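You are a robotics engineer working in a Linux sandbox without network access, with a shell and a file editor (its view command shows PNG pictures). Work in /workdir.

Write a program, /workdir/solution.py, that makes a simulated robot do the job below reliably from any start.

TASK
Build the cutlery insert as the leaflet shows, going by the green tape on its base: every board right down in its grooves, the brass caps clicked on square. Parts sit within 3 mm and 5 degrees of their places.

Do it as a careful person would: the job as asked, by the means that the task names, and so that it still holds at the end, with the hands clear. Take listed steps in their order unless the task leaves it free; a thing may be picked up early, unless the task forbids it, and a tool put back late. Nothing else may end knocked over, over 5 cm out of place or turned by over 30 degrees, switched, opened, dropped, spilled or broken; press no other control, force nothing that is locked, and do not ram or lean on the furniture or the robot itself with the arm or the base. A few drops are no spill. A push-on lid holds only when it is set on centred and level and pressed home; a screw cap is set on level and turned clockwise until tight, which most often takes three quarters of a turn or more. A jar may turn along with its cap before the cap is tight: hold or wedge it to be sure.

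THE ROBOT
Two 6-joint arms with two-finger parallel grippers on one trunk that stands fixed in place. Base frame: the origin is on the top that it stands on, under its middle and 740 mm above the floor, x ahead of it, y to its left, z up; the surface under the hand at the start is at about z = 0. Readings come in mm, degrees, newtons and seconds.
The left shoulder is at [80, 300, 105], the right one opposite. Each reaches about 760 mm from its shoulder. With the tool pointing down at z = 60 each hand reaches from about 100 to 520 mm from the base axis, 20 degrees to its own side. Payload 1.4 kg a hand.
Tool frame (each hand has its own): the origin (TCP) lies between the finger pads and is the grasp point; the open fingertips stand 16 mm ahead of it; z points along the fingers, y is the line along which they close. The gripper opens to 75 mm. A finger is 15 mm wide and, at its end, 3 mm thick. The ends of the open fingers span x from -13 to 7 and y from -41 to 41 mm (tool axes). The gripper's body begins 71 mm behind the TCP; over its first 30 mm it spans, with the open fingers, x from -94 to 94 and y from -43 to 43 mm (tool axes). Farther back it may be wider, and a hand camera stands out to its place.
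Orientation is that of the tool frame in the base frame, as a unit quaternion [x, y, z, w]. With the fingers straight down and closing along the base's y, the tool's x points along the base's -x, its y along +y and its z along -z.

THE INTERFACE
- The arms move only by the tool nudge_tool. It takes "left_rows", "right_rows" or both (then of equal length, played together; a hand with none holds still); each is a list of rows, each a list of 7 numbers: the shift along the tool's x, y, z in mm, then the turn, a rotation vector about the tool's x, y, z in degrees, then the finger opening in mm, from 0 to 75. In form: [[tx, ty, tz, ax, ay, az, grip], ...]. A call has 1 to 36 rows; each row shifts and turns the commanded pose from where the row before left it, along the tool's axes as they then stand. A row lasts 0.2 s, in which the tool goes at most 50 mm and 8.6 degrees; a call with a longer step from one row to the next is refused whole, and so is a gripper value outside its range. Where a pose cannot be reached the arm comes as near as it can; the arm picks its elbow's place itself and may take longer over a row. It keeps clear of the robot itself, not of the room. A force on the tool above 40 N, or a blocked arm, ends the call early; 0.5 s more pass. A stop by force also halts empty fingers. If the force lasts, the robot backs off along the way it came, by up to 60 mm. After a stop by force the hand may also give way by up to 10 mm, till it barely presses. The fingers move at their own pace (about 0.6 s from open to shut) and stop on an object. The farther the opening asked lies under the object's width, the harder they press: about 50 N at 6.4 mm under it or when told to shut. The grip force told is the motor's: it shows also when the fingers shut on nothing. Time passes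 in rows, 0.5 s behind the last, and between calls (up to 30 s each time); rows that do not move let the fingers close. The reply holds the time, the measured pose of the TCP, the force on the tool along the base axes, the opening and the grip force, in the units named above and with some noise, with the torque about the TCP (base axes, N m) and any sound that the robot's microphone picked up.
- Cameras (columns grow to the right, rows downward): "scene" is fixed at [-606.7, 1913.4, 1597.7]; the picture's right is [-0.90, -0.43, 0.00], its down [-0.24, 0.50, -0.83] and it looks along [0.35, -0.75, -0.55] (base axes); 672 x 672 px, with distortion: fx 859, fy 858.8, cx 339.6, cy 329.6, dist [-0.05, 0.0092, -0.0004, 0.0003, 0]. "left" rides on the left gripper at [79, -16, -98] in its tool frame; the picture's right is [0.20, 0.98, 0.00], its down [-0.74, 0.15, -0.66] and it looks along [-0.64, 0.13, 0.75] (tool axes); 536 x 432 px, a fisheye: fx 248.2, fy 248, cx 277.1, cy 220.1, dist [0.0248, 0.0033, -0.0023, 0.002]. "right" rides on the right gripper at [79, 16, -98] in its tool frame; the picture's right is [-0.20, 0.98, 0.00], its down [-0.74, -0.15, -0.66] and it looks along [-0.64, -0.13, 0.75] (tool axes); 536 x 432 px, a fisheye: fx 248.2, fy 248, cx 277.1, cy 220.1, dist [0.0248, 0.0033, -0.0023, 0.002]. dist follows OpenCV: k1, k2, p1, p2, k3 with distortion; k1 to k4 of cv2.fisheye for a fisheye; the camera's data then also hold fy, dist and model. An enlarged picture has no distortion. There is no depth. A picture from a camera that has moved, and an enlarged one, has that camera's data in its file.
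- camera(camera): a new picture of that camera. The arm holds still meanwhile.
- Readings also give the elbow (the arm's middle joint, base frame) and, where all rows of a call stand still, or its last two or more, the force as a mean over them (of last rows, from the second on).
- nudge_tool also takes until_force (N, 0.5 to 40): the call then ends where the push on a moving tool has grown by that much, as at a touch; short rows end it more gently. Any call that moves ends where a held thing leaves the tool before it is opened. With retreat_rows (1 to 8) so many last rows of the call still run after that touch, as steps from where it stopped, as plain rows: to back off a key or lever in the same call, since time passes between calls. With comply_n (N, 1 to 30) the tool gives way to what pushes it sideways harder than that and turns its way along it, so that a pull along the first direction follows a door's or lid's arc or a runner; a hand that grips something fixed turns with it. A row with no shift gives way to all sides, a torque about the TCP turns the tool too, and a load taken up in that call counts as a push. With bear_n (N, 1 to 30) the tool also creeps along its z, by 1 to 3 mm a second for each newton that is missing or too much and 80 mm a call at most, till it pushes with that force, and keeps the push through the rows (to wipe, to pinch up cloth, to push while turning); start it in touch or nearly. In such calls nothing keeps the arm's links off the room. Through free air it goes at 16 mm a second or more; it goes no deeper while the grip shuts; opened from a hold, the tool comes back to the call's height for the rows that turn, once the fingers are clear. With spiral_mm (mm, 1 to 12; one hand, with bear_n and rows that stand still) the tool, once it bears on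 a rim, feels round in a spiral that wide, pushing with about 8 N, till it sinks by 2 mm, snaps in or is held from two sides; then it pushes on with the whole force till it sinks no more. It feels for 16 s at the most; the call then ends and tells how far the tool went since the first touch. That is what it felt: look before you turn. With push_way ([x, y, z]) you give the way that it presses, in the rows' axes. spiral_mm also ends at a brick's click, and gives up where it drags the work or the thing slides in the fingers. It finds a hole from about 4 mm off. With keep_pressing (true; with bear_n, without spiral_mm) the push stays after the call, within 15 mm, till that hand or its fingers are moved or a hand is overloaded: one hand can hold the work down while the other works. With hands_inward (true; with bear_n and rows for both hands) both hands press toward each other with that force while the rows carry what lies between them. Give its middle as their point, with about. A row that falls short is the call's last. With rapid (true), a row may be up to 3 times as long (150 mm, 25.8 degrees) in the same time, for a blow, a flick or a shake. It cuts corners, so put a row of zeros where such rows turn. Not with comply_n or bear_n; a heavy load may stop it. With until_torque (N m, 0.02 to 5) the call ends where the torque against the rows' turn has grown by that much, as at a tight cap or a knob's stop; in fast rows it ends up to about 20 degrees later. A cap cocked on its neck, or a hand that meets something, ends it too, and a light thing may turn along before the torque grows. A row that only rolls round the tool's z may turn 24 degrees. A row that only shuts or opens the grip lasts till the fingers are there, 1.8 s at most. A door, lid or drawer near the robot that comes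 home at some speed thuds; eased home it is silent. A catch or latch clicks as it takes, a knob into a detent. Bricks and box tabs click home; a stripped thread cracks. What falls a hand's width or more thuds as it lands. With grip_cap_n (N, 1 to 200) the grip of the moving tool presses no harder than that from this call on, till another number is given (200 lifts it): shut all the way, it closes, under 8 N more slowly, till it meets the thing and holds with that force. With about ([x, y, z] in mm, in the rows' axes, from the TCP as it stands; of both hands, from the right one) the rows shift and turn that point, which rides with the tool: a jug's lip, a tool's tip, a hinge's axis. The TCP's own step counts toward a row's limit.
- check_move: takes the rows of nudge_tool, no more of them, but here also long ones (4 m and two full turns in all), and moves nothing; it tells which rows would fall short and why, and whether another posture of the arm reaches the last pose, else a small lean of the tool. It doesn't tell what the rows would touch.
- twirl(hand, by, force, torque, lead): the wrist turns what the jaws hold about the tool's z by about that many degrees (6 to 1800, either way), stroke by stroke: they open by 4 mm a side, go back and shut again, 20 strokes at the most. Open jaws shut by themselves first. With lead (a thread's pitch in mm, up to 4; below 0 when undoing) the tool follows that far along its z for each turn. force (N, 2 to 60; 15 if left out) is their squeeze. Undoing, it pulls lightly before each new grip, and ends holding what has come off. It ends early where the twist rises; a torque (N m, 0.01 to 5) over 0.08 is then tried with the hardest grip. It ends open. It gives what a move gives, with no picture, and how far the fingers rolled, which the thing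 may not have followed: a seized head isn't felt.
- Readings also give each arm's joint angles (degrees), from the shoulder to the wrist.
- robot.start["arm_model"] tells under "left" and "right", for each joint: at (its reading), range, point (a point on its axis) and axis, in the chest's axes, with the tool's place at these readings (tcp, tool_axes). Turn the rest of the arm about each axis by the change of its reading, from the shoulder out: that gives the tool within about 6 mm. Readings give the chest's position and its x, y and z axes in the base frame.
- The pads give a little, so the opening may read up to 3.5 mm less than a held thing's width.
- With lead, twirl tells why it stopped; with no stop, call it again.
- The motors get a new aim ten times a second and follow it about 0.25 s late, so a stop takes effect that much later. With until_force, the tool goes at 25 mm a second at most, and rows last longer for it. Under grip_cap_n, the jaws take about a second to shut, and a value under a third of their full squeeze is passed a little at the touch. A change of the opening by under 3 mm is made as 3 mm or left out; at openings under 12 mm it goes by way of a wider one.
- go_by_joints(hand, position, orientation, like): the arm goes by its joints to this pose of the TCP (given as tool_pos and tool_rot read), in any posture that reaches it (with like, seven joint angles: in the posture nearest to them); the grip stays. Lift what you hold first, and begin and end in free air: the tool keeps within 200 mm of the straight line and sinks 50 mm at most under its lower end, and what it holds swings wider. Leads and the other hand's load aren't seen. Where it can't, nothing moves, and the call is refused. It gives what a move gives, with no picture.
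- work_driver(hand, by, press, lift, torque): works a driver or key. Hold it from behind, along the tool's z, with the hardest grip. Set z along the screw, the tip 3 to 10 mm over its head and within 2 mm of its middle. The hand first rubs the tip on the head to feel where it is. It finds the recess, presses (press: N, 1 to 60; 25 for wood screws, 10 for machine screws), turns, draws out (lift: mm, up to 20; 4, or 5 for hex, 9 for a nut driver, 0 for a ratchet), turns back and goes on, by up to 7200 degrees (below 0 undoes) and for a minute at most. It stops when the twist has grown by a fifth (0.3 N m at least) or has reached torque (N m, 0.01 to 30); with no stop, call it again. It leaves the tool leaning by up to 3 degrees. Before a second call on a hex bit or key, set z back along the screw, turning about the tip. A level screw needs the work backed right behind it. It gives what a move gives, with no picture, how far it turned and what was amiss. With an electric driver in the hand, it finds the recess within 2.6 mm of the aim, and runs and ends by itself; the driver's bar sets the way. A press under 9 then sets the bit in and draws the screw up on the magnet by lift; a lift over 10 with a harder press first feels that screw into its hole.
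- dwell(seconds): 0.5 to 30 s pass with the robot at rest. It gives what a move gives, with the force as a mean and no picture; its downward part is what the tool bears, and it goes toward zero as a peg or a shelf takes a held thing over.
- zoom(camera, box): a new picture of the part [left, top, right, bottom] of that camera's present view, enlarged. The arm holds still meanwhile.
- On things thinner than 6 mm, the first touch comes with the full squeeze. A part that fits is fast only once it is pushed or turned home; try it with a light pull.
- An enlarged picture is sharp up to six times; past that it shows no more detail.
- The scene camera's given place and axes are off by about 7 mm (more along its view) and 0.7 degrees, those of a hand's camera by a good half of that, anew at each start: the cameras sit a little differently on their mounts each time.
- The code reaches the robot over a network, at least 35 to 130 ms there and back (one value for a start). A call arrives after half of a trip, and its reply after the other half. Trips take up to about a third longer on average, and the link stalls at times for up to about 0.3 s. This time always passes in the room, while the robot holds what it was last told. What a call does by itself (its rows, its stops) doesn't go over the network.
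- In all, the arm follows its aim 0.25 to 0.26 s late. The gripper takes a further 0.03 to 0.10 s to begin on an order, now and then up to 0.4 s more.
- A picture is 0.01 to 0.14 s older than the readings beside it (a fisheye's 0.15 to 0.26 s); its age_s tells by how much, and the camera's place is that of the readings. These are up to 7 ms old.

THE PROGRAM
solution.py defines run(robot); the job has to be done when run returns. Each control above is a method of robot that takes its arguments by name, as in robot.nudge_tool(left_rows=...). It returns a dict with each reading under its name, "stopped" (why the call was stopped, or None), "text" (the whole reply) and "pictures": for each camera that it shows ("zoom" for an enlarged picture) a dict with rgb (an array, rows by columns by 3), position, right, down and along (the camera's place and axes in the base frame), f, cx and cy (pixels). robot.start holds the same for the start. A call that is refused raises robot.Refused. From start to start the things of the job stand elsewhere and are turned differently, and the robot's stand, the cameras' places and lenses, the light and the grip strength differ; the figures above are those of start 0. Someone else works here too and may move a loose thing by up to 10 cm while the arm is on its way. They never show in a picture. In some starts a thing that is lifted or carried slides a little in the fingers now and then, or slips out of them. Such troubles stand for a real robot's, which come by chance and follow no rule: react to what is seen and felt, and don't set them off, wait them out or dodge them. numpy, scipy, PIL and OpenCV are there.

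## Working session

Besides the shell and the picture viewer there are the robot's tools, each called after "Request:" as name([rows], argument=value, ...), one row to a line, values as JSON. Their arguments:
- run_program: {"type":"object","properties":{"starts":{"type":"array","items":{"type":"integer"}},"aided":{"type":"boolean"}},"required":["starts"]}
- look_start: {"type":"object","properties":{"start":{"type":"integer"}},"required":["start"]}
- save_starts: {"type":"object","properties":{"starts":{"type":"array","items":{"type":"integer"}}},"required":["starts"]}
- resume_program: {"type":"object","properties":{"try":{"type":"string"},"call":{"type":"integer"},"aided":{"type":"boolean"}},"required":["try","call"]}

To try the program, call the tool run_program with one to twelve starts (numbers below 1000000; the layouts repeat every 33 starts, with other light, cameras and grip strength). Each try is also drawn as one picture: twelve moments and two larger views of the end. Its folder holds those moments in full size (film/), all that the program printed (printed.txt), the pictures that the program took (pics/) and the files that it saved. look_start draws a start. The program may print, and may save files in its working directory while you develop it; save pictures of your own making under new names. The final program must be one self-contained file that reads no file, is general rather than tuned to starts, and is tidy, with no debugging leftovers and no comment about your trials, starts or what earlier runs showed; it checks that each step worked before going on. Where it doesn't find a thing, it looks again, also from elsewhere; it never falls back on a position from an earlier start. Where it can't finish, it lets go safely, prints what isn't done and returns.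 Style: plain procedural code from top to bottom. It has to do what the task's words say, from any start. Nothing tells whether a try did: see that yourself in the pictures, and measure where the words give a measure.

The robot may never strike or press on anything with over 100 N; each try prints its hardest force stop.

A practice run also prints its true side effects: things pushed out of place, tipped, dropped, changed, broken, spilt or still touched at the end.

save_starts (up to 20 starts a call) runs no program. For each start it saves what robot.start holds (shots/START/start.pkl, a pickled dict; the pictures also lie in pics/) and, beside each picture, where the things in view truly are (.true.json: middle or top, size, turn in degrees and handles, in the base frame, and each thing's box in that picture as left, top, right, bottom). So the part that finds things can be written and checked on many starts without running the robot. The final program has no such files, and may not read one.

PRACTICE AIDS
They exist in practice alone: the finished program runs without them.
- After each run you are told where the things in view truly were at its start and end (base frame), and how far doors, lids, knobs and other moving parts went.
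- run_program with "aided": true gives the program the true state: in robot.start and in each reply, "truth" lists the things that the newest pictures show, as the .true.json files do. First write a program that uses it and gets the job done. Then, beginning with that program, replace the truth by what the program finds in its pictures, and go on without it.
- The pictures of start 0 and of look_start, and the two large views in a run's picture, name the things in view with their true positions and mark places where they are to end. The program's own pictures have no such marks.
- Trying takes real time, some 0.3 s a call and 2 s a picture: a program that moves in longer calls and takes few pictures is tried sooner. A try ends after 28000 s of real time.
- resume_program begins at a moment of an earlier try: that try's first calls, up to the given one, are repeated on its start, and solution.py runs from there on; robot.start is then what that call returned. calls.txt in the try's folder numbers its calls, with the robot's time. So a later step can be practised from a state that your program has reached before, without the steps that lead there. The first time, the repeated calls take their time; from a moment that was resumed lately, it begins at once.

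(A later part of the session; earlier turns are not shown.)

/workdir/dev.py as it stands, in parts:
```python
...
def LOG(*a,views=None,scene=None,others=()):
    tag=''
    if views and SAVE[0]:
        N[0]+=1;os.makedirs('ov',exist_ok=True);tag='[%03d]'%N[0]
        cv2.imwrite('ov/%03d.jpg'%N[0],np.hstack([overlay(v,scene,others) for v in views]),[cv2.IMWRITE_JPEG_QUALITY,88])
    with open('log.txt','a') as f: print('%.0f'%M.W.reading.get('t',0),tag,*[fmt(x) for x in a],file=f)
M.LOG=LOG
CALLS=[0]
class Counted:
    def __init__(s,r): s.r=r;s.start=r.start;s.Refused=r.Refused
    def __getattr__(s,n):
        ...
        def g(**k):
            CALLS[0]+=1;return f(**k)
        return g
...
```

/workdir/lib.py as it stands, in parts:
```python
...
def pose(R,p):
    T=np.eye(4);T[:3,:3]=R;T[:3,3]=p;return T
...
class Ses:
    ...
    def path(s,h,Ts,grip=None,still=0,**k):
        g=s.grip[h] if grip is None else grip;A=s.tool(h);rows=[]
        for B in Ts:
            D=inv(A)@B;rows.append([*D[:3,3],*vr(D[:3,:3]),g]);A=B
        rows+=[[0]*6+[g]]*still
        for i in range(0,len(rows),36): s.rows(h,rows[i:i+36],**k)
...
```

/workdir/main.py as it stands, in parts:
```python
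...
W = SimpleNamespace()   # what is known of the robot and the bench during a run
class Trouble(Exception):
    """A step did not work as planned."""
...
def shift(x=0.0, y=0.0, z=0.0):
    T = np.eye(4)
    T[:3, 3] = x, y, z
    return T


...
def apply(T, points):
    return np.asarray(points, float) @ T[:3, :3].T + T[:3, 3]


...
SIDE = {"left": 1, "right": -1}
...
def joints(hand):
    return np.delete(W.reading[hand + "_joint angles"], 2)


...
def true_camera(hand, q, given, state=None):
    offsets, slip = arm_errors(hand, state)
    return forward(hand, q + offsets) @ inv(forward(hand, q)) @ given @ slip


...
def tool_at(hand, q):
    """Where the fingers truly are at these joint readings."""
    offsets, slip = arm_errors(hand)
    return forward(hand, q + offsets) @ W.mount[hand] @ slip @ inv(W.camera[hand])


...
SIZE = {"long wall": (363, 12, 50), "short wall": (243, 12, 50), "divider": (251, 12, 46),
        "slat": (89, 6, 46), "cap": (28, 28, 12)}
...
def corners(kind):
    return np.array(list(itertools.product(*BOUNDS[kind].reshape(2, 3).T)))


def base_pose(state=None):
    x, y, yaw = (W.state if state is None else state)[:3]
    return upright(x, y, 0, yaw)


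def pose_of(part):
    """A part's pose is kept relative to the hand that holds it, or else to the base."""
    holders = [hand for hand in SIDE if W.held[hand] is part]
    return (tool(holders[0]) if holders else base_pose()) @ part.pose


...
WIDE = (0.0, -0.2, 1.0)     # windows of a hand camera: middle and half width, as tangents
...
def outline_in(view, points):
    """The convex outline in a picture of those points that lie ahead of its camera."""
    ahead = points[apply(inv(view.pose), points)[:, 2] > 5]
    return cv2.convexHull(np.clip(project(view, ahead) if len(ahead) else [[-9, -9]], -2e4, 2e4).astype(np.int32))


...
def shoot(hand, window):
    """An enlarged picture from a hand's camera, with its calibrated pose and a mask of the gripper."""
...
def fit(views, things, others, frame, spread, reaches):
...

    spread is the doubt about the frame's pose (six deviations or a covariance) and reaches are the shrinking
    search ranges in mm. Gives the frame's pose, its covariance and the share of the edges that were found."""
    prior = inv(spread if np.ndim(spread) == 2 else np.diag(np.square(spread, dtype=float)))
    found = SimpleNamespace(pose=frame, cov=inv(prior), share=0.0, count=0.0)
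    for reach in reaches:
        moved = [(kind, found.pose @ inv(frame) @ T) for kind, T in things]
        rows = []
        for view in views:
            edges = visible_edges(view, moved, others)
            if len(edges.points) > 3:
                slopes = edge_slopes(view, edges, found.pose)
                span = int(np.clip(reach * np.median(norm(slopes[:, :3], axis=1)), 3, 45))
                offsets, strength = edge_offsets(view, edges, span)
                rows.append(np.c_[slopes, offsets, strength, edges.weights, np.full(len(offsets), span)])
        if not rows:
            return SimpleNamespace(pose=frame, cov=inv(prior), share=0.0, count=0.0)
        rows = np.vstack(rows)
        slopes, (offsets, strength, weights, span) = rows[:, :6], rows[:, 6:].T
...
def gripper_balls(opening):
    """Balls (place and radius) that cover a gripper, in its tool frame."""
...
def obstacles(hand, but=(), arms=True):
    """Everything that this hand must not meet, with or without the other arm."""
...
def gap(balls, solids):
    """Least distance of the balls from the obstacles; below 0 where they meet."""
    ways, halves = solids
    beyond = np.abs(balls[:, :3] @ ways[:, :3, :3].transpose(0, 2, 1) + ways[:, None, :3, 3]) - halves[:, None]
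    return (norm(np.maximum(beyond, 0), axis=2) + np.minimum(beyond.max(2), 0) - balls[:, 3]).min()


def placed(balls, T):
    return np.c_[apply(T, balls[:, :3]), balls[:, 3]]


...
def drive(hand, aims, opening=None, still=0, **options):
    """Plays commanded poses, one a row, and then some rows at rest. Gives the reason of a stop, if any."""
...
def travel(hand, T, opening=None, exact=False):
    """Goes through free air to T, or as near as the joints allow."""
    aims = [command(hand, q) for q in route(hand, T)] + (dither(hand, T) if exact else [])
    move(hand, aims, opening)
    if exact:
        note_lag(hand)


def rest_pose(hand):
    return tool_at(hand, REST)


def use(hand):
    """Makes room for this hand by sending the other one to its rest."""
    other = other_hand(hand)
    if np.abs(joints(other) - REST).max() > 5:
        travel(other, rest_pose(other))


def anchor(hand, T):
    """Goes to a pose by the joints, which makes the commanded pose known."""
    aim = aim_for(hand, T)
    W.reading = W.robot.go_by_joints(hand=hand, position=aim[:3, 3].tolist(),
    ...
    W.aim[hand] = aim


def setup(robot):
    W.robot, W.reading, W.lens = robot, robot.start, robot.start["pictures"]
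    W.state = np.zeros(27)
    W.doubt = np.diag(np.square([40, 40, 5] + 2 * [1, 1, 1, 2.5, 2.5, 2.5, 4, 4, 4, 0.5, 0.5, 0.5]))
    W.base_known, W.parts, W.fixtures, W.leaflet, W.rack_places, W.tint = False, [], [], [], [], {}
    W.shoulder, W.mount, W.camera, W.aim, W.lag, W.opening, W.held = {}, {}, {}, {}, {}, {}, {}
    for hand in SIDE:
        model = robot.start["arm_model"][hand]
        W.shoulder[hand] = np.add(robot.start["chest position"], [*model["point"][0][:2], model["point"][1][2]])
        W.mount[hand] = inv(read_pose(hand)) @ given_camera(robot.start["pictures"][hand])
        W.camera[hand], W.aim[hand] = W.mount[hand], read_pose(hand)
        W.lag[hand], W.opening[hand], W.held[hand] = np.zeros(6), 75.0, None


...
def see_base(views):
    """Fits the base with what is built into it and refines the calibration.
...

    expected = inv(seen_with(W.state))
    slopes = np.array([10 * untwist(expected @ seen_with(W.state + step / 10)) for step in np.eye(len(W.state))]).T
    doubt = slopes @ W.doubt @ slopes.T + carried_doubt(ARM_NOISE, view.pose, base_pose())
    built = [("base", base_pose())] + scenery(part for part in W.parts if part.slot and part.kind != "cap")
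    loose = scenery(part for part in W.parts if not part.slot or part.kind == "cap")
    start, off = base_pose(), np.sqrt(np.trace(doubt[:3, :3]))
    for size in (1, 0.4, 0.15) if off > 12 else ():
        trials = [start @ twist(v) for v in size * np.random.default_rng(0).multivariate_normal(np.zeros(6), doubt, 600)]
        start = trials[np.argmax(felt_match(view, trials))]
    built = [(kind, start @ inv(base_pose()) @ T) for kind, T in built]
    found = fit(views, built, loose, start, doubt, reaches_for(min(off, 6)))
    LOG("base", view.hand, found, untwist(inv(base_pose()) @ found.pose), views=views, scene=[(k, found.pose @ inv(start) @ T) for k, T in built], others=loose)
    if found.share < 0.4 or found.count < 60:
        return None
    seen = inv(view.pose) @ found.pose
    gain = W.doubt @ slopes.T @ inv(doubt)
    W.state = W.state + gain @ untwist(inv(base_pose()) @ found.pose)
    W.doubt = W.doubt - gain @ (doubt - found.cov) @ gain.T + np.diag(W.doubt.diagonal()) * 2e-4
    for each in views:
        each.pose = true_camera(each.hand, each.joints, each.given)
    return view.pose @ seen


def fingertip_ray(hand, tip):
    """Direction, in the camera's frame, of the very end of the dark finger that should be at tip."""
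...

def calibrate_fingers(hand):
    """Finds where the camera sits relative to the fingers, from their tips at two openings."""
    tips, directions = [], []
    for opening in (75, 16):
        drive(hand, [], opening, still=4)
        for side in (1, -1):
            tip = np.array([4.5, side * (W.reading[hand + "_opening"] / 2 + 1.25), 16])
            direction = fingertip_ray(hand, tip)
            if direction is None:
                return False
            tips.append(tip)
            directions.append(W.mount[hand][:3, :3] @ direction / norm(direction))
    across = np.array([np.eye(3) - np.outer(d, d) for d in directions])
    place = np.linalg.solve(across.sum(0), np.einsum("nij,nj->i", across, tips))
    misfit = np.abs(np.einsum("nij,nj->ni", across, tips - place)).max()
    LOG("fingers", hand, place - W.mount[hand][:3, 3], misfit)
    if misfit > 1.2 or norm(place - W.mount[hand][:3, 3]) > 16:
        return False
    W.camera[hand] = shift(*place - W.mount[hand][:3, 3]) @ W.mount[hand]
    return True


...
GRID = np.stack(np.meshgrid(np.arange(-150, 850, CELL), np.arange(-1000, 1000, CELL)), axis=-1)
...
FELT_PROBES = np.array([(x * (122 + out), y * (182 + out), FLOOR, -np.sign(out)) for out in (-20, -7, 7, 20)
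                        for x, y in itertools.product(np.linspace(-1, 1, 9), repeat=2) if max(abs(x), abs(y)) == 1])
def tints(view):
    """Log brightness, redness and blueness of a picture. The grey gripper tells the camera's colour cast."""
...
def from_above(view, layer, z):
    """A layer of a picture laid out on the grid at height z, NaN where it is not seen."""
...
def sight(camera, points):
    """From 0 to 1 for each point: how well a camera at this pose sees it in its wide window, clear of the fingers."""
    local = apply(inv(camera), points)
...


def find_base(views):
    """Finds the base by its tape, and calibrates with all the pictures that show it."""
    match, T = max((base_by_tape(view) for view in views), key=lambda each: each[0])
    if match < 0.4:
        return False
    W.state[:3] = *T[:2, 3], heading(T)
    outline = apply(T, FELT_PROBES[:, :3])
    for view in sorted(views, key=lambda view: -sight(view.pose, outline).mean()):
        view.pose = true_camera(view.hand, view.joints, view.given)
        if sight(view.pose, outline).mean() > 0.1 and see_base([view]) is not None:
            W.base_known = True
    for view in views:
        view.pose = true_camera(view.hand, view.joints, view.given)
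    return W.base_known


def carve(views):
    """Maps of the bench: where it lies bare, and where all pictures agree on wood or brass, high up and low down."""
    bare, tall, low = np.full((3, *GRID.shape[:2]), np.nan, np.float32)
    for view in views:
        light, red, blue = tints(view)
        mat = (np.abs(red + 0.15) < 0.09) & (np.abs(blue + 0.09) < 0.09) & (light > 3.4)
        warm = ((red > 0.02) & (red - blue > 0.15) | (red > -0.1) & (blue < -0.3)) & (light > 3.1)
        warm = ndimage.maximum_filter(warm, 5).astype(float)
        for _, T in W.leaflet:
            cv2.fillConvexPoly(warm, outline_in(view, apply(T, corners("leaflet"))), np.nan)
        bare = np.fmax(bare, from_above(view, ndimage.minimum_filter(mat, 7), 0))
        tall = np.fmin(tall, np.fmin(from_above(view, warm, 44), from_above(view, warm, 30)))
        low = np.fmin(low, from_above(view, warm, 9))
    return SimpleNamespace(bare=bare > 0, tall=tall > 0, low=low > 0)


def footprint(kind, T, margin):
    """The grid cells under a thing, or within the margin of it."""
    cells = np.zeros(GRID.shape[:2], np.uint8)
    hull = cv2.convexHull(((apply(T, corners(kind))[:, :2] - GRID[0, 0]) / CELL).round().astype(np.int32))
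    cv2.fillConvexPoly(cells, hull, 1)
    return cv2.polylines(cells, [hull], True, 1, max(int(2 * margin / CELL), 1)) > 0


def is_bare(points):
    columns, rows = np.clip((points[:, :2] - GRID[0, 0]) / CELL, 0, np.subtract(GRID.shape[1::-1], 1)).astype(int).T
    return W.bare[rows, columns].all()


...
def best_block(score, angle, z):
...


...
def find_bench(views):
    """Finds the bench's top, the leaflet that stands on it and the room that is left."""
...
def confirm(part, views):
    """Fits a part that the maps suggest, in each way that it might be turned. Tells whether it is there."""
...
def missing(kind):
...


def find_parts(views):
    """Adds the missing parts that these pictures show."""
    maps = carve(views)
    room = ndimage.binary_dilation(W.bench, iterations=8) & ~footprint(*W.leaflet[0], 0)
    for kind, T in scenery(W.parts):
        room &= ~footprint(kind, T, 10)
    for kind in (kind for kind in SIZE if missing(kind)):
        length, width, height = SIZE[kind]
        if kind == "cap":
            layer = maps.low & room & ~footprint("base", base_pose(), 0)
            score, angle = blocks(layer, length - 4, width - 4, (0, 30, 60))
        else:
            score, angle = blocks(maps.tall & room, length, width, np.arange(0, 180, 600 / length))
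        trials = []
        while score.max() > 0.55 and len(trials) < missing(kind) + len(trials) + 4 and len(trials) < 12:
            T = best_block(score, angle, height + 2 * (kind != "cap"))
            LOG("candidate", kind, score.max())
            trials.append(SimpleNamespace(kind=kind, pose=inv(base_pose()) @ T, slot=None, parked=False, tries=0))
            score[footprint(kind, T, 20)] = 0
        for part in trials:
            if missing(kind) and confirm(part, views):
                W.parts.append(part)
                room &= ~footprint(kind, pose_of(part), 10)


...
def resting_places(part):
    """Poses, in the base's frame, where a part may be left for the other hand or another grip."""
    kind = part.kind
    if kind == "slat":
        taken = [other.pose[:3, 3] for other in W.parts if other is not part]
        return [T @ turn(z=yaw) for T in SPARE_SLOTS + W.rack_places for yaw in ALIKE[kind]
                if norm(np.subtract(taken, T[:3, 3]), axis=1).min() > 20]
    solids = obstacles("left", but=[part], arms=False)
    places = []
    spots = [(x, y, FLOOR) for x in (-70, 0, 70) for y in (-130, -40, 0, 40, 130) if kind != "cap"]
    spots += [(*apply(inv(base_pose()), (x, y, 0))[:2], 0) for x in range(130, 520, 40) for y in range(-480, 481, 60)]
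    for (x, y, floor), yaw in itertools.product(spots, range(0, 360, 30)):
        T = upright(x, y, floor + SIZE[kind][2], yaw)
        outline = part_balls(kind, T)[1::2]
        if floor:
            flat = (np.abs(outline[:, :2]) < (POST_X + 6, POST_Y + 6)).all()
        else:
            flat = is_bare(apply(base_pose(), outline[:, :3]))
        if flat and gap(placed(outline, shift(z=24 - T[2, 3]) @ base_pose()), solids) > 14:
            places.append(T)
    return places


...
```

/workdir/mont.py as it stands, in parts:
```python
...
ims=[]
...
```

```bash
cd /workdir && python - <<'E'
s=open('src/55_find.py').read()
a=s.index("def carve(views):");b=s.index("def footprint(")
s=s[:a]+'''def carve(views):
    """Maps of the bench: where it lies bare, and where the nearest pictures agree on wood or brass, high and low."""
    bare, tall, low = np.full((3, *GRID.shape[:2]), np.nan, np.float32)
    ranges = [np.hypot(norm(GRID - view.pose[:2, 3], axis=2), view.pose[2, 3]).astype(np.float32)
              + from_above(view, np.zeros(view.free.shape), 30) for view in views]
    limit = 1.25 * np.fmin.reduce(ranges) + 20
    for view, distance in zip(views, ranges):
        light, red, blue = tints(view)
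        mat = (np.abs(red + 0.15) < 0.09) & (np.abs(blue + 0.09) < 0.09) & (light > 3.4)
        warm = ((red > 0.02) & (red - blue > 0.15) | (red > -0.1) & (blue < -0.3)) & (light > 3.1)
        warm = ndimage.maximum_filter(warm, 5).astype(float)
        for _, T in W.leaflet:
            cv2.fillConvexPoly(warm, outline_in(view, apply(T, corners("leaflet"))), np.nan)
        near = distance < limit
        np.fmax(bare, from_above(view, ndimage.minimum_filter(mat, 7), 0), out=bare, where=near)
        np.fmin(tall, np.fmin(from_above(view, warm, 44), from_above(view, warm, 30)), out=tall, where=near)
        np.fmin(low, from_above(view, warm, 9), out=low, where=near)
    taken = ~ndimage.minimum_filter(bare > 0, 7)
    return SimpleNamespace(bare=bare > 0, tall=(tall > 0) & taken, low=(low > 0) & taken)


'''+s[b:]
s=s.replace("room = ndimage.binary_dilation(W.bench, iterations=8) & ~footprint(*W.leaflet[0], 0)","room = W.bench & ~footprint(*W.leaflet[0], 0)")
a=s.index("        trials = []\n");
s=s[:a]+'''        for _ in range(missing(kind) + 6):
            if not missing(kind) or score.max() < 0.55:
                break
            T = best_block(score, angle, height + 2 * (kind != "cap"))
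            LOG("candidate", kind, score.max())
            score[footprint(kind, T, 20)] = 0
            part = SimpleNamespace(kind=kind, pose=inv(base_pose()) @ T, slot=None, parked=False, tries=0)
            if confirm(part, views):
                W.parts.append(part)
                room &= ~footprint(kind, pose_of(part), 10)


# ---------------------------------------------------------------- looking around

SWEEP = [np.array([swing, 0, 75, 84, 90, roll]) for roll, swings in ((90, range(-90, 80, 32)), (-90, range(54, -110, -32)))
         for swing in swings]
VIEWPOINTS = [np.array([swing, *posture, tilt, roll]) for swing in range(-120, 100, 12) for roll in (-90, -45, 0, 45, 90)
              for posture in ((-25, 105, 84), (0, 75, 84), (0, 95, 84), (15, 75, 84), (25, 55, 80), (30, 60, 62))
              for tilt in (75, 90, 105)]


def look_from(hand, q):
    use(hand)
    travel(hand, tool_at(hand, q), 75)
    return shoot(hand, WIDE)


def survey(points, count, hands=SIDE):
    """Pictures of these points from several free places that differ well."""
    balls = gripper_balls(75)
    options = []
    for hand in hands:
        solids = obstacles(hand, arms=False)
        for q in VIEWPOINTS:
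            T = tool_at(hand, q)
            seen = sight(T @ W.camera[hand], points)
            if seen.mean() > 0.02 and gap(placed(balls, T), solids) > 40:
                options.append((hand, q, seen))
    wanted, fresh, chosen = np.ones(len(points)), W.chance.uniform(0.8, 1, len(options)), []
    for _ in range(count if options else 0):
        hand, q, seen = options[np.argmax(fresh * [wanted @ seen for _, _, seen in options])]
        wanted *= 1 - 0.5 * seen
        fresh *= [min(1, norm((q - other) / (40, 25, 25, 25, 40, 120))) if h == hand else 1 for h, other, _ in options]
        chosen.append((hand, q))
    return [look_from(hand, q) for hand, q in sorted(chosen, key=lambda each: (each[0], each[1][0]))]


def patch(middle, radius):
    """Points on the bench around a place."""
    points = GRID[::15, ::15][W.bench[::15, ::15] & (norm(GRID[::15, ::15] - middle[:2], axis=2) < radius)]
    return np.c_[points, np.full(len(points), 20)]


def refresh(views):
    for view in views:
        view.pose = true_camera(view.hand, view.joints, view.given)
    return views


def explore():
    """Finds the base, the bench and the parts, and calibrates both hands."""
    for hand in SIDE:
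        travel(hand, rest_pose(hand))
        anchor(hand, rest_pose(hand))
    views = [look_from(hand, q) for hand in SIDE for q in SWEEP]
    if not find_base(views):
        views = [look_from(hand, q + (16, -12, 15, 0, 0, 0)) for hand in SIDE for q in SWEEP]
        if not find_base(views):
            raise Trouble("the base is not to be seen")
    find_bench(refresh(views))
    for hand in SIDE:
        for _ in range(2):
            for view in survey(apply(base_pose(), FELT_PROBES[:, :3]), 3, [hand]):
                see_base(refresh([view]))
                views.append(view)
        calibrate_fingers(hand)
    find_bench(refresh(views))
    DUMP(views)
    find_parts(views)
'''
s=s.replace('''    for view in views:
        view.pose = true_camera(view.hand, view.joints, view.given)
    return W.base_known''','''    return W.base_known''')
s=s.replace('''        view.pose = true_camera(view.hand, view.joints, view.given)
        if sight(view.pose, outline).mean() > 0.1 and see_base([view]) is not None:''','''        if sight(view.pose, outline).mean() > 0.1 and see_base(refresh([view])) is not None:''')
open('src/55_find.py','w').write(s)

s=open('src/50_calibrate.py').read()
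s=s.replace('''    for each in views:
        each.pose = true_camera(each.hand, each.joints, each.given)
    return view.pose @ seen''','''    return refresh(views)[0].pose @ seen''')
s=s.replace("np.random.default_rng(0).multivariate_normal","W.chance.multivariate_normal")
a=s.index("def calibrate_fingers(hand):")
s=s[:a]+'''def camera_by_fingers(hand):
    """Where the camera sits relative to the fingers, from their tips at two openings; None if they show badly."""
    tips, directions = [], []
    for opening in (75, 16):
        drive(hand, [], opening, still=4)
        for side in (1, -1):
            tip = np.array([4.5, side * (W.reading[hand + "_opening"] / 2 + 1.25), 16])
            direction = fingertip_ray(hand, tip)
            if direction is None:
                return None
            tips.append(tip)
            directions.append(W.mount[hand][:3, :3] @ direction / norm(direction))
    across = np.array([np.eye(3) - np.outer(d, d) for d in directions])
    place = np.linalg.solve(across.sum(0), np.einsum("nij,nj->i", across, tips))
    misfit = np.abs(np.einsum("nij,nj->ni", across, tips - place)).max()
    LOG("fingers", hand, place - W.mount[hand][:3, 3], misfit)
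    return place if misfit < 1.2 and norm(place - W.mount[hand][:3, 3]) < 16 else None


def calibrate_fingers(hand):
    """Looks at the fingertips against plain ground until two places of the hand agree on them."""
    solids, plain, options = obstacles(hand, arms=False), W.bare | footprint("base", base_pose() @ shift(z=-9), 0), []
    for q in VIEWPOINTS[::7]:
        T = tool_at(hand, q)
        eye = (T @ W.camera[hand])[:3, 3]
        ways = apply(T, list(itertools.product((-8, 18), range(-50, 51, 10), (16,)))) - eye
        behind = eye - ways * eye[2] / np.minimum(ways[:, 2:], -1)
        if shows(plain, behind) and gap(placed(gripper_balls(75), T), solids) > 40:
            options.append(q)
    places = []
    for q in sorted(options, key=lambda q: norm(q - joints(hand)))[:6]:
        travel(hand, tool_at(hand, q), 75)
        place = camera_by_fingers(hand)
        if place is not None:
            close = [other for other in places if norm(other - place) < 1.5]
            places.append(place)
            if close:
                places = close + [place]
                break
    if not places:
        raise Trouble("the %s fingertips are not to be seen" % hand)
    W.camera[hand] = shift(*np.median(places, axis=0) - W.mount[hand][:3, 3]) @ W.mount[hand]
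'''
open('src/50_calibrate.py','w').write(s)
s=open('src/55_find.py').read()
s=s.replace('''def is_bare(points):
''','''def shows(layer, points):
    """Whether all these points lie over marked cells of the grid."""
''').replace("return W.bare[rows, columns].all()","return layer[rows, columns].all()")
open('src/55_find.py','w').write(s)
s=open('src/70_plan.py').read()
s=s.replace("is_bare(apply(","shows(W.bare, apply(")
open('src/70_plan.py','w').write(s)
s=open('src/40_motion.py').read()
s=s.replace("    W.state = np.zeros(27)\n","    W.state, W.chance = np.zeros(27), np.random.default_rng(0)\n")
open('src/40_motion.py','w').write(s)
s=open('dev.py').read()
s+='''
def DUMP(views,name='survey.pkl'):
    pickle.dump((views,list(TRUTH.values()),{k:v for k,v in vars(M.W).items() if k not in('robot','reading')}),open(name,'wb'))
M.DUMP=DUMP
'''
s=s.replace("CALLS=[0]\n","CALLS=[0];TRUTH={}\n").replace("CALLS[0]+=1;return f(**k)","""CALLS[0]+=1;r=f(**k)
            for t in r.get('truth') or []: TRUTH[(t['name'],tuple(t['centre']))]=t
            return r""")
open('dev.py','w').write(s)
E
cat > solution.py <<'E'
import sys; sys.path.insert(0,'/workdir')
import main,pickle
from main import *
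import dev
from dev import LOG
def run(robot):
    dev.SAVE[0]=False
    setup(dev.Counted(robot))
    explore()
    print({k:missing(k) for k in SIZE})
E
sh build.sh; python -c "import main"
```

```text
(no output)
```

Request:
run_program(starts=[17,19,7,10], aided=true)

```text
start 17: the program crashed; ended at 199 s after 102 calls; force stops 0; side effects: none; picture: runs/015_start17/film.png
truly, at the start (base frame, mm): long oak wall middle [365.0, 12.0, 29.0], turned 0.0 degrees; short oak wall middle [320.0, 98.0, 29.0], turned 0.0 degrees; long oak wall middle [365.0, 55.0, 29.0], turned 0.0 degrees; short oak wall middle [320.0, 141.0, 29.0], turned 0.0 degrees; walnut divider middle [656.0, 160.0, 23.0], turned 87.0 degrees; walnut divider middle [41.0, -525.0, 23.0], turned 63.0 degrees; walnut divider middle [464.0, -730.0, 23.0], turned -2.0 degrees; beech slat middle [210.0, -645.0, 27.0], turned -90.0 degrees; beech slat middle [254.0, -645.0, 27.0], turned -90.0 degrees; beech slat middle [298.0, -645.0, 27.0], turned -90.0 degrees; beech slat middle [342.0, -645.0, 27.0], turned -90.0 degrees; beech slat middle [386.0, -645.0, 27.0], turned -90.0 degrees; beech slat middle [430.0, -645.0, 27.0], turned -90.0 degrees; beech slat middle [474.0, -645.0, 27.0], turned -90.0 degrees; brass corner cap middle [502.0, 122.0, 6.0], turned 159.0 degrees; brass corner cap middle [528.0, 193.0, 6.0], turned -23.0 degrees
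truly, at the end (base frame, mm): long oak wall middle [365.0, 12.0, 29.0], turned 0.0 degrees; short oak wall middle [320.0, 98.0, 29.0], turned 0.0 degrees; long oak wall middle [365.0, 55.0, 29.0], turned 0.0 degrees; short oak wall middle [320.0, 141.0, 29.0], turned 0.0 degrees; walnut divider middle [656.0, 160.0, 23.0], turned 87.0 degrees; walnut divider middle [41.0, -525.0, 23.0], turned 63.0 degrees; walnut divider middle [464.0, -730.0, 23.0], turned -2.0 degrees; beech slat middle [210.0, -645.0, 27.0], turned -90.0 degrees; beech slat middle [254.0, -645.0, 27.0], turned -90.0 degrees; beech slat middle [298.0, -645.0, 27.0], turned -90.0 degrees; beech slat middle [342.0, -645.0, 27.0], turned -90.0 degrees; beech slat middle [386.0, -645.0, 27.0], turned -90.0 degrees; beech slat middle [430.0, -645.0, 27.0], turned -90.0 degrees; beech slat middle [474.0, -645.0, 27.0], turned -90.0 degrees; brass corner cap middle [502.0, 122.0, 6.0], turned 159.0 degrees; brass corner cap middle [528.0, 193.0, 6.0], turned -23.0 degrees
Traceback (most recent call last):
  File "solution.py", line 9, in run
    explore()
    ~~~~~~~^^
  File "/workdir/main.py", line 1092, in explore
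    calibrate_fingers(hand)
    ~~~~~~~~~~~~~~~~~^^^^^^
  File "/workdir/main.py", line 809, in calibrate_fingers
    raise Trouble("the %s fingertips are not to be seen" % hand)
main.Trouble: the left fingertips are not to be seen

start 19: the program crashed; ended at 204 s after 108 calls; force stops 0; side effects: none; picture: runs/015_start19/film.png
truly, at the start (base frame, mm): long oak wall middle [365.0, 512.0, 29.0], turned 0.0 degrees; short oak wall middle [320.0, 598.0, 29.0], turned 0.0 degrees; long oak wall middle [365.0, 555.0, 29.0], turned 0.0 degrees; short oak wall middle [320.0, 641.0, 29.0], turned 0.0 degrees; walnut divider middle [289.0, 777.0, 23.0], turned -45.0 degrees; walnut divider middle [113.0, -39.0, 23.0], turned 101.0 degrees; walnut divider middle [381.0, -275.0, 23.0], turned -151.0 degrees; beech slat middle [210.0, -145.0, 27.0], turned -90.0 degrees; beech slat middle [254.0, -145.0, 27.0], turned -90.0 degrees; beech slat middle [298.0, -145.0, 27.0], turned -90.0 degrees; beech slat middle [342.0, -145.0, 27.0], turned -90.0 degrees; beech slat middle [386.0, -145.0, 27.0], turned -90.0 degrees; beech slat middle [430.0, -145.0, 27.0], turned -90.0 degrees; beech slat middle [474.0, -145.0, 27.0], turned -90.0 degrees; brass corner cap middle [630.0, 650.0, 6.0], turned 160.0 degrees; brass corner cap middle [561.0, 673.0, 6.0], turned 3.0 degrees
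truly, at the end (base frame, mm): long oak wall middle [365.0, 512.0, 29.0], turned 0.0 degrees; short oak wall middle [320.0, 598.0, 29.0], turned 0.0 degrees; long oak wall middle [365.0, 555.0, 29.0], turned 0.0 degrees; short oak wall middle [320.0, 641.0, 29.0], turned 0.0 degrees; walnut divider middle [289.0, 777.0, 23.0], turned -45.0 degrees; walnut divider middle [113.0, -39.0, 23.0], turned 101.0 degrees; walnut divider middle [381.0, -275.0, 23.0], turned -151.0 degrees; beech slat middle [210.0, -145.0, 27.0], turned -90.0 degrees; beech slat middle [298.0, -145.0, 27.0], turned -90.0 degrees; beech slat middle [342.0, -145.0, 27.0], turned -90.0 degrees; beech slat middle [386.0, -145.0, 27.0], turned -90.0 degrees; beech slat middle [430.0, -145.0, 27.0], turned -90.0 degrees; beech slat middle [474.0, -145.0, 27.0], turned -90.0 degrees; brass corner cap middle [630.0, 650.0, 6.0], turned 160.0 degrees; brass corner cap middle [561.0, 673.0, 6.0], turned 3.0 degrees; brass corner cap middle [593.0, -78.0, 6.0], turned 25.0 degrees
Traceback (most recent call last):
  File "solution.py", line 9, in run
    explore()
    ~~~~~~~^^
  File "/workdir/main.py", line 1092, in explore
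    calibrate_fingers(hand)
    ~~~~~~~~~~~~~~~~~^^^^^^
  File "/workdir/main.py", line 809, in calibrate_fingers
    raise Trouble("the %s fingertips are not to be seen" % hand)
main.Trouble: the left fingertips are not to be seen

start 7: the program crashed; ended at 186 s after 95 calls; force stops 0; side effects: none; picture: runs/015_start7/film.png
truly, at the start (base frame, mm): long oak wall middle [365.0, 162.0, 29.0], turned 0.0 degrees; short oak wall middle [320.0, 248.0, 29.0], turned 0.0 degrees; long oak wall middle [365.0, 205.0, 29.0], turned 0.0 degrees; short oak wall middle [320.0, 291.0, 29.0], turned 0.0 degrees; walnut divider middle [263.0, 332.0, 26.0], turned -3.0 degrees; walnut divider middle [320.0, -362.0, 27.0], turned 0.0 degrees; walnut divider middle [320.0, -405.0, 27.0], turned 0.0 degrees; beech slat middle [210.0, -495.0, 27.0], turned -90.0 degrees; beech slat middle [254.0, -495.0, 27.0], turned -90.0 degrees; beech slat middle [298.0, -495.0, 27.0], turned -90.0 degrees; beech slat middle [342.0, -495.0, 27.0], turned -90.0 degrees; beech slat middle [386.0, -495.0, 27.0], turned -90.0 degrees; beech slat middle [430.0, -495.0, 27.0], turned -90.0 degrees; beech slat middle [474.0, -495.0, 27.0], turned -90.0 degrees; brass corner cap middle [629.0, 190.0, 6.0], turned -28.0 degrees; brass corner cap middle [502.0, 290.0, 6.0], turned -8.0 degrees
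truly, at the end (base frame, mm): long oak wall middle [365.0, 162.0, 29.0], turned 0.0 degrees; short oak wall middle [320.0, 248.0, 29.0], turned 0.0 degrees; long oak wall middle [365.0, 205.0, 29.0], turned 0.0 degrees; short oak wall middle [320.0, 291.0, 29.0], turned 0.0 degrees; walnut divider middle [263.0, 332.0, 26.0], turned -3.0 degrees; walnut divider middle [320.0, -362.0, 27.0], turned 0.0 degrees; walnut divider middle [320.0, -405.0, 27.0], turned 0.0 degrees; beech slat middle [210.0, -495.0, 27.0], turned -90.0 degrees; beech slat middle [254.0, -495.0, 27.0], turned -90.0 degrees; beech slat middle [298.0, -495.0, 27.0], turned -90.0 degrees; beech slat middle [342.0, -495.0, 27.0], turned -90.0 degrees; beech slat middle [386.0, -495.0, 27.0], turned -90.0 degrees; beech slat middle [430.0, -495.0, 27.0], turned -90.0 degrees; beech slat middle [474.0, -495.0, 27.0], turned -90.0 degrees; brass corner cap middle [629.0, 190.0, 6.0], turned -28.0 degrees; brass corner cap middle [502.0, 290.0, 6.0], turned -8.0 degrees
Traceback (most recent call last):
  File "solution.py", line 9, in run
    explore()
    ~~~~~~~^^
  File "/workdir/main.py", line 1092, in explore
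    calibrate_fingers(hand)
    ~~~~~~~~~~~~~~~~~^^^^^^
  File "/workdir/main.py", line 800, in calibrate_fingers
    travel(hand, tool_at(hand, q), 75)
    ~~~~~~^^^^^^^^^^^^^^^^^^^^^^^^^^^^
  File "/workdir/main.py", line 671, in travel
    aims = [command(hand, q) for q in route(hand, T)] + (dither(hand, T) if exact else [])
                                      ~~~~~^^^^^^^^^
  File "/workdir/main.py", line 665, in route
    raise Trouble("no free way for the %s hand" % hand)
main.Trouble: no free way for the left hand

start 10: the program ran to its end; ended at 289 s after 143 calls; force stops 0; side effects: none; picture: runs/015_start10/film.png
truly, at the start (base frame, mm): long oak wall middle [365.0, 312.0, 29.0], turned 0.0 degrees; short oak wall middle [320.0, 398.0, 29.0], turned 0.0 degrees; long oak wall middle [365.0, 355.0, 29.0], turned 0.0 degrees; short oak wall middle [320.0, 441.0, 29.0], turned 0.0 degrees; walnut divider middle [265.0, 554.0, 23.0], turned -9.0 degrees; walnut divider middle [285.0, -212.0, 27.0], turned 179.0 degrees; walnut divider middle [226.0, -176.0, 23.0], turned -178.0 degrees; beech slat middle [210.0, -345.0, 27.0], turned -90.0 degrees; beech slat middle [254.0, -345.0, 27.0], turned -90.0 degrees; beech slat middle [298.0, -345.0, 27.0], turned -90.0 degrees; beech slat middle [342.0, -345.0, 27.0], turned -90.0 degrees; beech slat middle [386.0, -345.0, 27.0], turned -90.0 degrees; beech slat middle [430.0, -345.0, 27.0], turned -90.0 degrees; beech slat middle [474.0, -345.0, 27.0], turned -90.0 degrees; brass corner cap middle [572.0, 399.0, 6.0], turned -17.0 degrees; brass corner cap middle [579.0, 495.0, 6.0], turned 75.0 degrees
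truly, at the end (base frame, mm): long oak wall middle [365.0, 312.0, 29.0], turned 0.0 degrees; short oak wall middle [320.0, 398.0, 29.0], turned 0.0 degrees; long oak wall middle [365.0, 355.0, 29.0], turned 0.0 degrees; short oak wall middle [320.0, 441.0, 29.0], turned 0.0 degrees; walnut divider middle [265.0, 554.0, 23.0], turned -9.0 degrees; walnut divider middle [285.0, -212.0, 27.0], turned 179.0 degrees; walnut divider middle [226.0, -176.0, 23.0], turned -178.0 degrees; beech slat middle [210.0, -345.0, 27.0], turned -90.0 degrees; beech slat middle [254.0, -345.0, 27.0], turned -90.0 degrees; beech slat middle [298.0, -345.0, 27.0], turned -90.0 degrees; beech slat middle [342.0, -345.0, 27.0], turned -90.0 degrees; beech slat middle [386.0, -345.0, 27.0], turned -90.0 degrees; beech slat middle [430.0, -345.0, 27.0], turned -90.0 degrees; beech slat middle [474.0, -345.0, 27.0], turned -90.0 degrees; brass corner cap middle [572.0, 399.0, 6.0], turned -17.0 degrees; brass corner cap middle [579.0, 495.0, 6.0], turned 75.0 degrees
{'long wall': 1, 'short wall': 2, 'divider': 2, 'slat': 6, 'cap': 3}
```

```bash
cd /workdir && for s in 17 19 7; do echo == $s; grep -E 'fingers|route|leaflet' runs/015_start$s/log.txt | cut -c1-170; done; echo; grep -vE ' part |candid' runs/015_start10/log.txt | sed 's/np.float64//g' | cut -c1-150 | head -60; ls runs/015_start17/pics | tail -5
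```

```text
== 17
116  leaflet share 0.74 n 288 sd [0.44 0.25 0.72 0.11 0.41 0.1 ] [ 512.06 -252.51    0.  ] -2.00 [ 511.79 -251.36    0.74] -2.44
169  fingers left [ 12.33  -9.05 -15.73] 26.52
178  fingers left [-1.65 -5.41 12.58] 19.16
183  fingers left [ 23.9  -11.53 -26.28] 11.28
190  fingers left [-5.86  1.1  12.1 ] 17.89
199  fingers left [ 0.53 -5.25  2.66] 14.21
== 19
122  leaflet share 0.77 n 259 sd [0.53 0.27 0.76 0.15 0.41 0.14] [526.06 274.51   0.  ] 2.00 [527.49 271.5    0.74] 3.34
168  fingers left [-22.89   6.11  21.31] 14.75
176  fingers left [-10.52   2.86   7.03] 14.11
182  fingers left [-10.48   2.76   6.97] 14.12
188  fingers left [-10.52   2.77   7.05] 14.14
195  fingers left [-10.34   2.85   6.65] 13.85
203  fingers left [-3.51  5.92 -2.01] 19.25
== 7
117  leaflet share 0.71 n 198 sd [0.52 0.33 0.74 0.23 0.27 0.17] [552.55 -83.55   0.  ] -6.00 [553.53 -80.27  -1.08] -5.67
165  fingers left [-27.12   8.02  35.61] 15.30
170  fingers left [-3.62  0.32  6.88] 13.95
177  fingers left [-25.05   6.58  31.78] 15.19
186  fingers left [-16.52   5.6   16.24] 16.04
186  route left 21 -34.95 41

122  base right share 0.90 n 469 sd [0.16 0.13 0.36 0.14 0.24 0.06] [-22.67 -11.91 -18.15   0.03   5.08  -0.88]
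122  base right share 0.90 n 407 sd [0.14 0.43 0.66 0.19 0.31 0.09] [-6.23  0.19 -2.37  0.43  0.9   0.43]
122  base left share 0.86 n 504 sd [0.18 0.15 0.33 0.11 0.24 0.07] [-6.87 13.46  5.22 -0.03 -3.52  0.95]
122  base left share 0.91 n 416 sd [0.15 0.22 0.3  0.15 0.18 0.05] [-4.46 -8.35  2.69 -0.7   0.03  0.  ]
122  base left share 0.89 n 516 sd [0.13 0.3  0.35 0.15 0.2  0.07] [-11.72  -6.86  -0.53   0.3    0.35  -0.2 ]
122  base left share 0.92 n 343 sd [0.34 0.2  0.68 0.22 0.26 0.1 ] [ 0.36  4.74 -3.69  0.54 -0.29 -0.18]
122  base right share 0.88 n 381 sd [0.24 0.31 0.48 0.11 0.19 0.09] [-0.65 -3.39 -3.07 -0.47  0.12 -0.25]
122  base right share 0.91 n 458 sd [0.33 0.31 0.47 0.18 0.13 0.11] [ 1.72  0.48  0.45  0.35  0.02 -0.04]
122  base right share 0.87 n 155 sd [0.63 0.15 1.48 0.24 0.28 0.1 ] [-5.03 -1.23 -1.13 -0.16  0.33  0.17]
122  base left share 0.88 n 373 sd [0.3  0.33 0.51 0.19 0.13 0.1 ] [-2.75 -4.74  1.34 -0.49 -0.06  0.03]
122  base left share 0.83 n 303 sd [0.26 0.43 0.64 0.16 0.17 0.1 ] [ 0.64  2.12 -4.46  0.54  0.25  0.05]
122  leaflet share 0.12 n 48 sd [0.79 1.27 0.95 0.4  0.39 0.25] [366.98 284.24   0.  ] 94.00 [364.65 270.69  -0.09] 94.56
133  route left 21 1.39 59
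156  base left share 0.94 n 376 sd [0.13 0.15 0.3  0.09 0.14 0.05] [-2.33 -0.22 -2.28  0.41  0.2  -0.23]
156  base left share 0.84 n 648 sd [0.11 0.19 0.21 0.12 0.09 0.05] [ 2.36 -1.97  3.13 -0.43 -0.21 -0.01]
156  base left share 0.88 n 416 sd [0.11 0.15 0.3  0.11 0.13 0.05] [-0.94 -1.14  2.39 -0.29 -0.22  0.1 ]
171  base left share 0.80 n 450 sd [0.13 0.15 0.21 0.08 0.13 0.05] [-1.88  0.08 -1.58  0.17  0.26 -0.05]
171  base left share 0.87 n 565 sd [0.09 0.23 0.18 0.11 0.09 0.05] [-0.02 -0.92  2.04 -0.12 -0.12 -0.22]
171  base left share 0.89 n 251 sd [0.42 0.24 0.39 0.14 0.16 0.12] [ 0.4  -3.57  1.16 -0.71 -0.1   0.05]
183  fingers left [-7.98 -3.95  1.69] 13.78
191  fingers left [-5.58 -0.07 -3.11] 0.46
200  fingers left [-25.     7.48  23.7 ] 8.93
208  fingers left [-5.69 -0.02 -2.96] 0.49
208  route left 21 -4.93 72
248  base right share 0.87 n 461 sd [0.23 0.2  0.21 0.12 0.13 0.08] [-1.9   2.8   0.48  0.3   0.11  0.28]
248  base right share 0.89 n 550 sd [0.14 0.21 0.21 0.11 0.09 0.06] [ 1.31 -1.39  2.4   0.19 -0.12  0.14]
248  base right share 0.86 n 509 sd [0.13 0.21 0.22 0.11 0.12 0.04] [-0.53  1.66  1.65  0.29  0.02  0.24]
261  base right share 0.88 n 499 sd [0.14 0.1  0.22 0.08 0.15 0.05] [-0.88  0.06 -1.32 -0.06  0.11 -0.08]
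261  base right share 0.84 n 486 sd [0.14 0.2  0.18 0.09 0.11 0.06] [0.05 1.18 0.22 0.21 0.01 0.06]
261  base right share 0.91 n 562 sd [0.13 0.19 0.2  0.1  0.08 0.05] [-0.21 -0.39  1.15  0.04 -0.01  0.1 ]
268  fingers right [ 0.76  3.39 -8.81] 0.21
275  fingers right [ 12.49  13.68 -34.55] 11.30
282  fingers right [-3.62  3.28 -3.28] 2.30
289  fingers right [ 0.64  3.29 -8.61] 0.21
289  leaflet share 0.16 n 57 sd [0.61 1.27 0.9  0.36 0.85 0.31] [389.92 290.97   0.  ] 98.00 [394.35 313.39   0.31] 94.47
289  confirm long wall [190. 568.] 171.90 [181.98 568.2   51.76] 172.46 hue 0.59 [[(0.02), (0.15), (0.22)], [(0.02), (0.09), (0.2)]]
289  confirm long wall [-72. 214.] 94.21 [-81.87 230.17  56.55] -83.97 hue 0.46 [[(0.0), (0.09), (0.0)], [(0.03), (0.05), (0.0)]]
289  confirm long wall [768. 554.] 90.91 [779.9  566.94  57.67] -88.97 hue 0.40 [[(0.01), (0.06), (0.0)], [(0.0), (0.07), (-0.0)]]
289  confirm long wall [364. 254.] 1.65 [367.65 255.85  49.36] -177.67 hue 0.39 [[(0.03), (0.11), (0.06)], [(0.17), (0.11), (0.01)]]
289  confirm short wall [238. 562.] 172.84 [240.89 562.01  52.91] 172.86 hue 0.59 [[(0.35), (0.51), (0.38)], [(0.26), (0.33), (0.23)]]
289  confirm short wall [376. 254.] 2.47 [377.44 256.24  49.89] -177.83 hue 0.38 [[(0.02), (0.02), (0.02)], [(0.03), (0.06), (0.07)]]
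289  confirm short wall [-76. 276.] 96.30 [-86.6  287.46  57.12] 96.90 hue 0.45 [[(0.0), (0.08), (0.0)], [(0.02), (0.01), (0.0)]]
289  confirm short wall [-64. 132.] 91.36 [-64.   132.06  52.  ] 91.36 hue 0.00 [[(-0.0), (0.0), (0.0)], [(-0.0), (0.0), (0.0)]]
289  confirm divider [236. 562.] 172.11 [238.64 561.56  45.8 ] 172.43 hue 0.58 [[(0.43), (0.25), (0.17)]]
289  confirm divider [380. 254.] 2.39 [391.05 261.1   48.73] 2.00 hue 0.38 [[(0.01), (0.02), (0.05)]]
289  confirm divider [-76. 280.] 95.62 [-91.21 278.5   51.49] 93.46 hue 0.44 [[(0.01), (-0.0), (0.0)]]
289  confirm divider [-64. 132.] 90.84 [-64.   132.06  48.  ] 90.84 hue 0.00 [[(-0.0), (0.0), (0.0)]]
289  confirm slat [-62.  86.] 94.38 [-61.99  85.81  48.  ] 94.38 hue 0.00 [[(0.0), (0.0), (0.0)]]
289  confirm slat [428. 260.] 175.28 [440.31 263.81  48.45] 177.68 hue 0.40 [[(0.06), (0.07), (0.18)]]
289  confirm slat [-64. 202.] 94.38 [-64.   201.97  48.  ] 94.38 hue 0.44 [[(-0.01), (0.0), (0.0)]]
289  confirm slat [708. 702.] 175.28 [707.96 702.    48.  ] 175.28 hue -0.31 [[(0.0), (-0.0), (0.0)]]
289  confirm slat [456. 226.] 74.16 [459.18 219.84  48.59] 74.23 hue 0.37 [[(0.22), (0.4), (0.04)]]
289  confirm slat [302. 250.] 175.28 [302.65 253.    47.9 ] 177.32 hue 0.38 [[(0.03), (0.04), (0.01)]]
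289  confirm slat [ 142. -178.] 13.48 [ 151.46 -180.95   48.69] 12.85 hue 0.57 [[(0.25), (0.17), (0.18)]]
289  confirm slat [204. 224.] 74.16 [199.47 228.56  48.33] 73.09 hue 0.39 [[(0.14), (-0.02), (0.11)]]
289  confirm slat [204. 690.] -0.00 [203.73 696.44  48.45] 1.79 hue 0.43 [[(0.01), (0.01), (0.13)]]
289  confirm slat [552. 194.] 87.64 [547.4  196.16  47.14] 87.74 hue 0.43 [[(0.04), (0.01), (0.01)]]
289  confirm slat [ -46. -192.] 94.38 [ -46.01 -191.82   48.  ] 94.38 hue 0.00 [[(0.0), (0.0), (0.0)]]
289  confirm slat [-82. 330.] 87.64 [-89.2  334.23  50.3 ] 90.85 hue 0.42 [[(0.04), (-0.0), (0.0)]]
289  confirm slat [ 88. 688.] -0.00 [ 68.02 694.35  48.44] 1.53 hue 0.43 [[(0.13), (0.06), (0.01)]]
121_zoom.png
124_zoom.json
124_zoom.png
125_zoom.json
125_zoom.png
```

```bash
cd /workdir && python mont.py /tmp/m.png 8 0.4 $(ls runs/015_start19/pics/*.png | tail -8) $(ls runs/015_start17/pics/*.png | tail -8) $(ls runs/015_start10/pics/*.png | tail -16)
```

```text
(no output)
```

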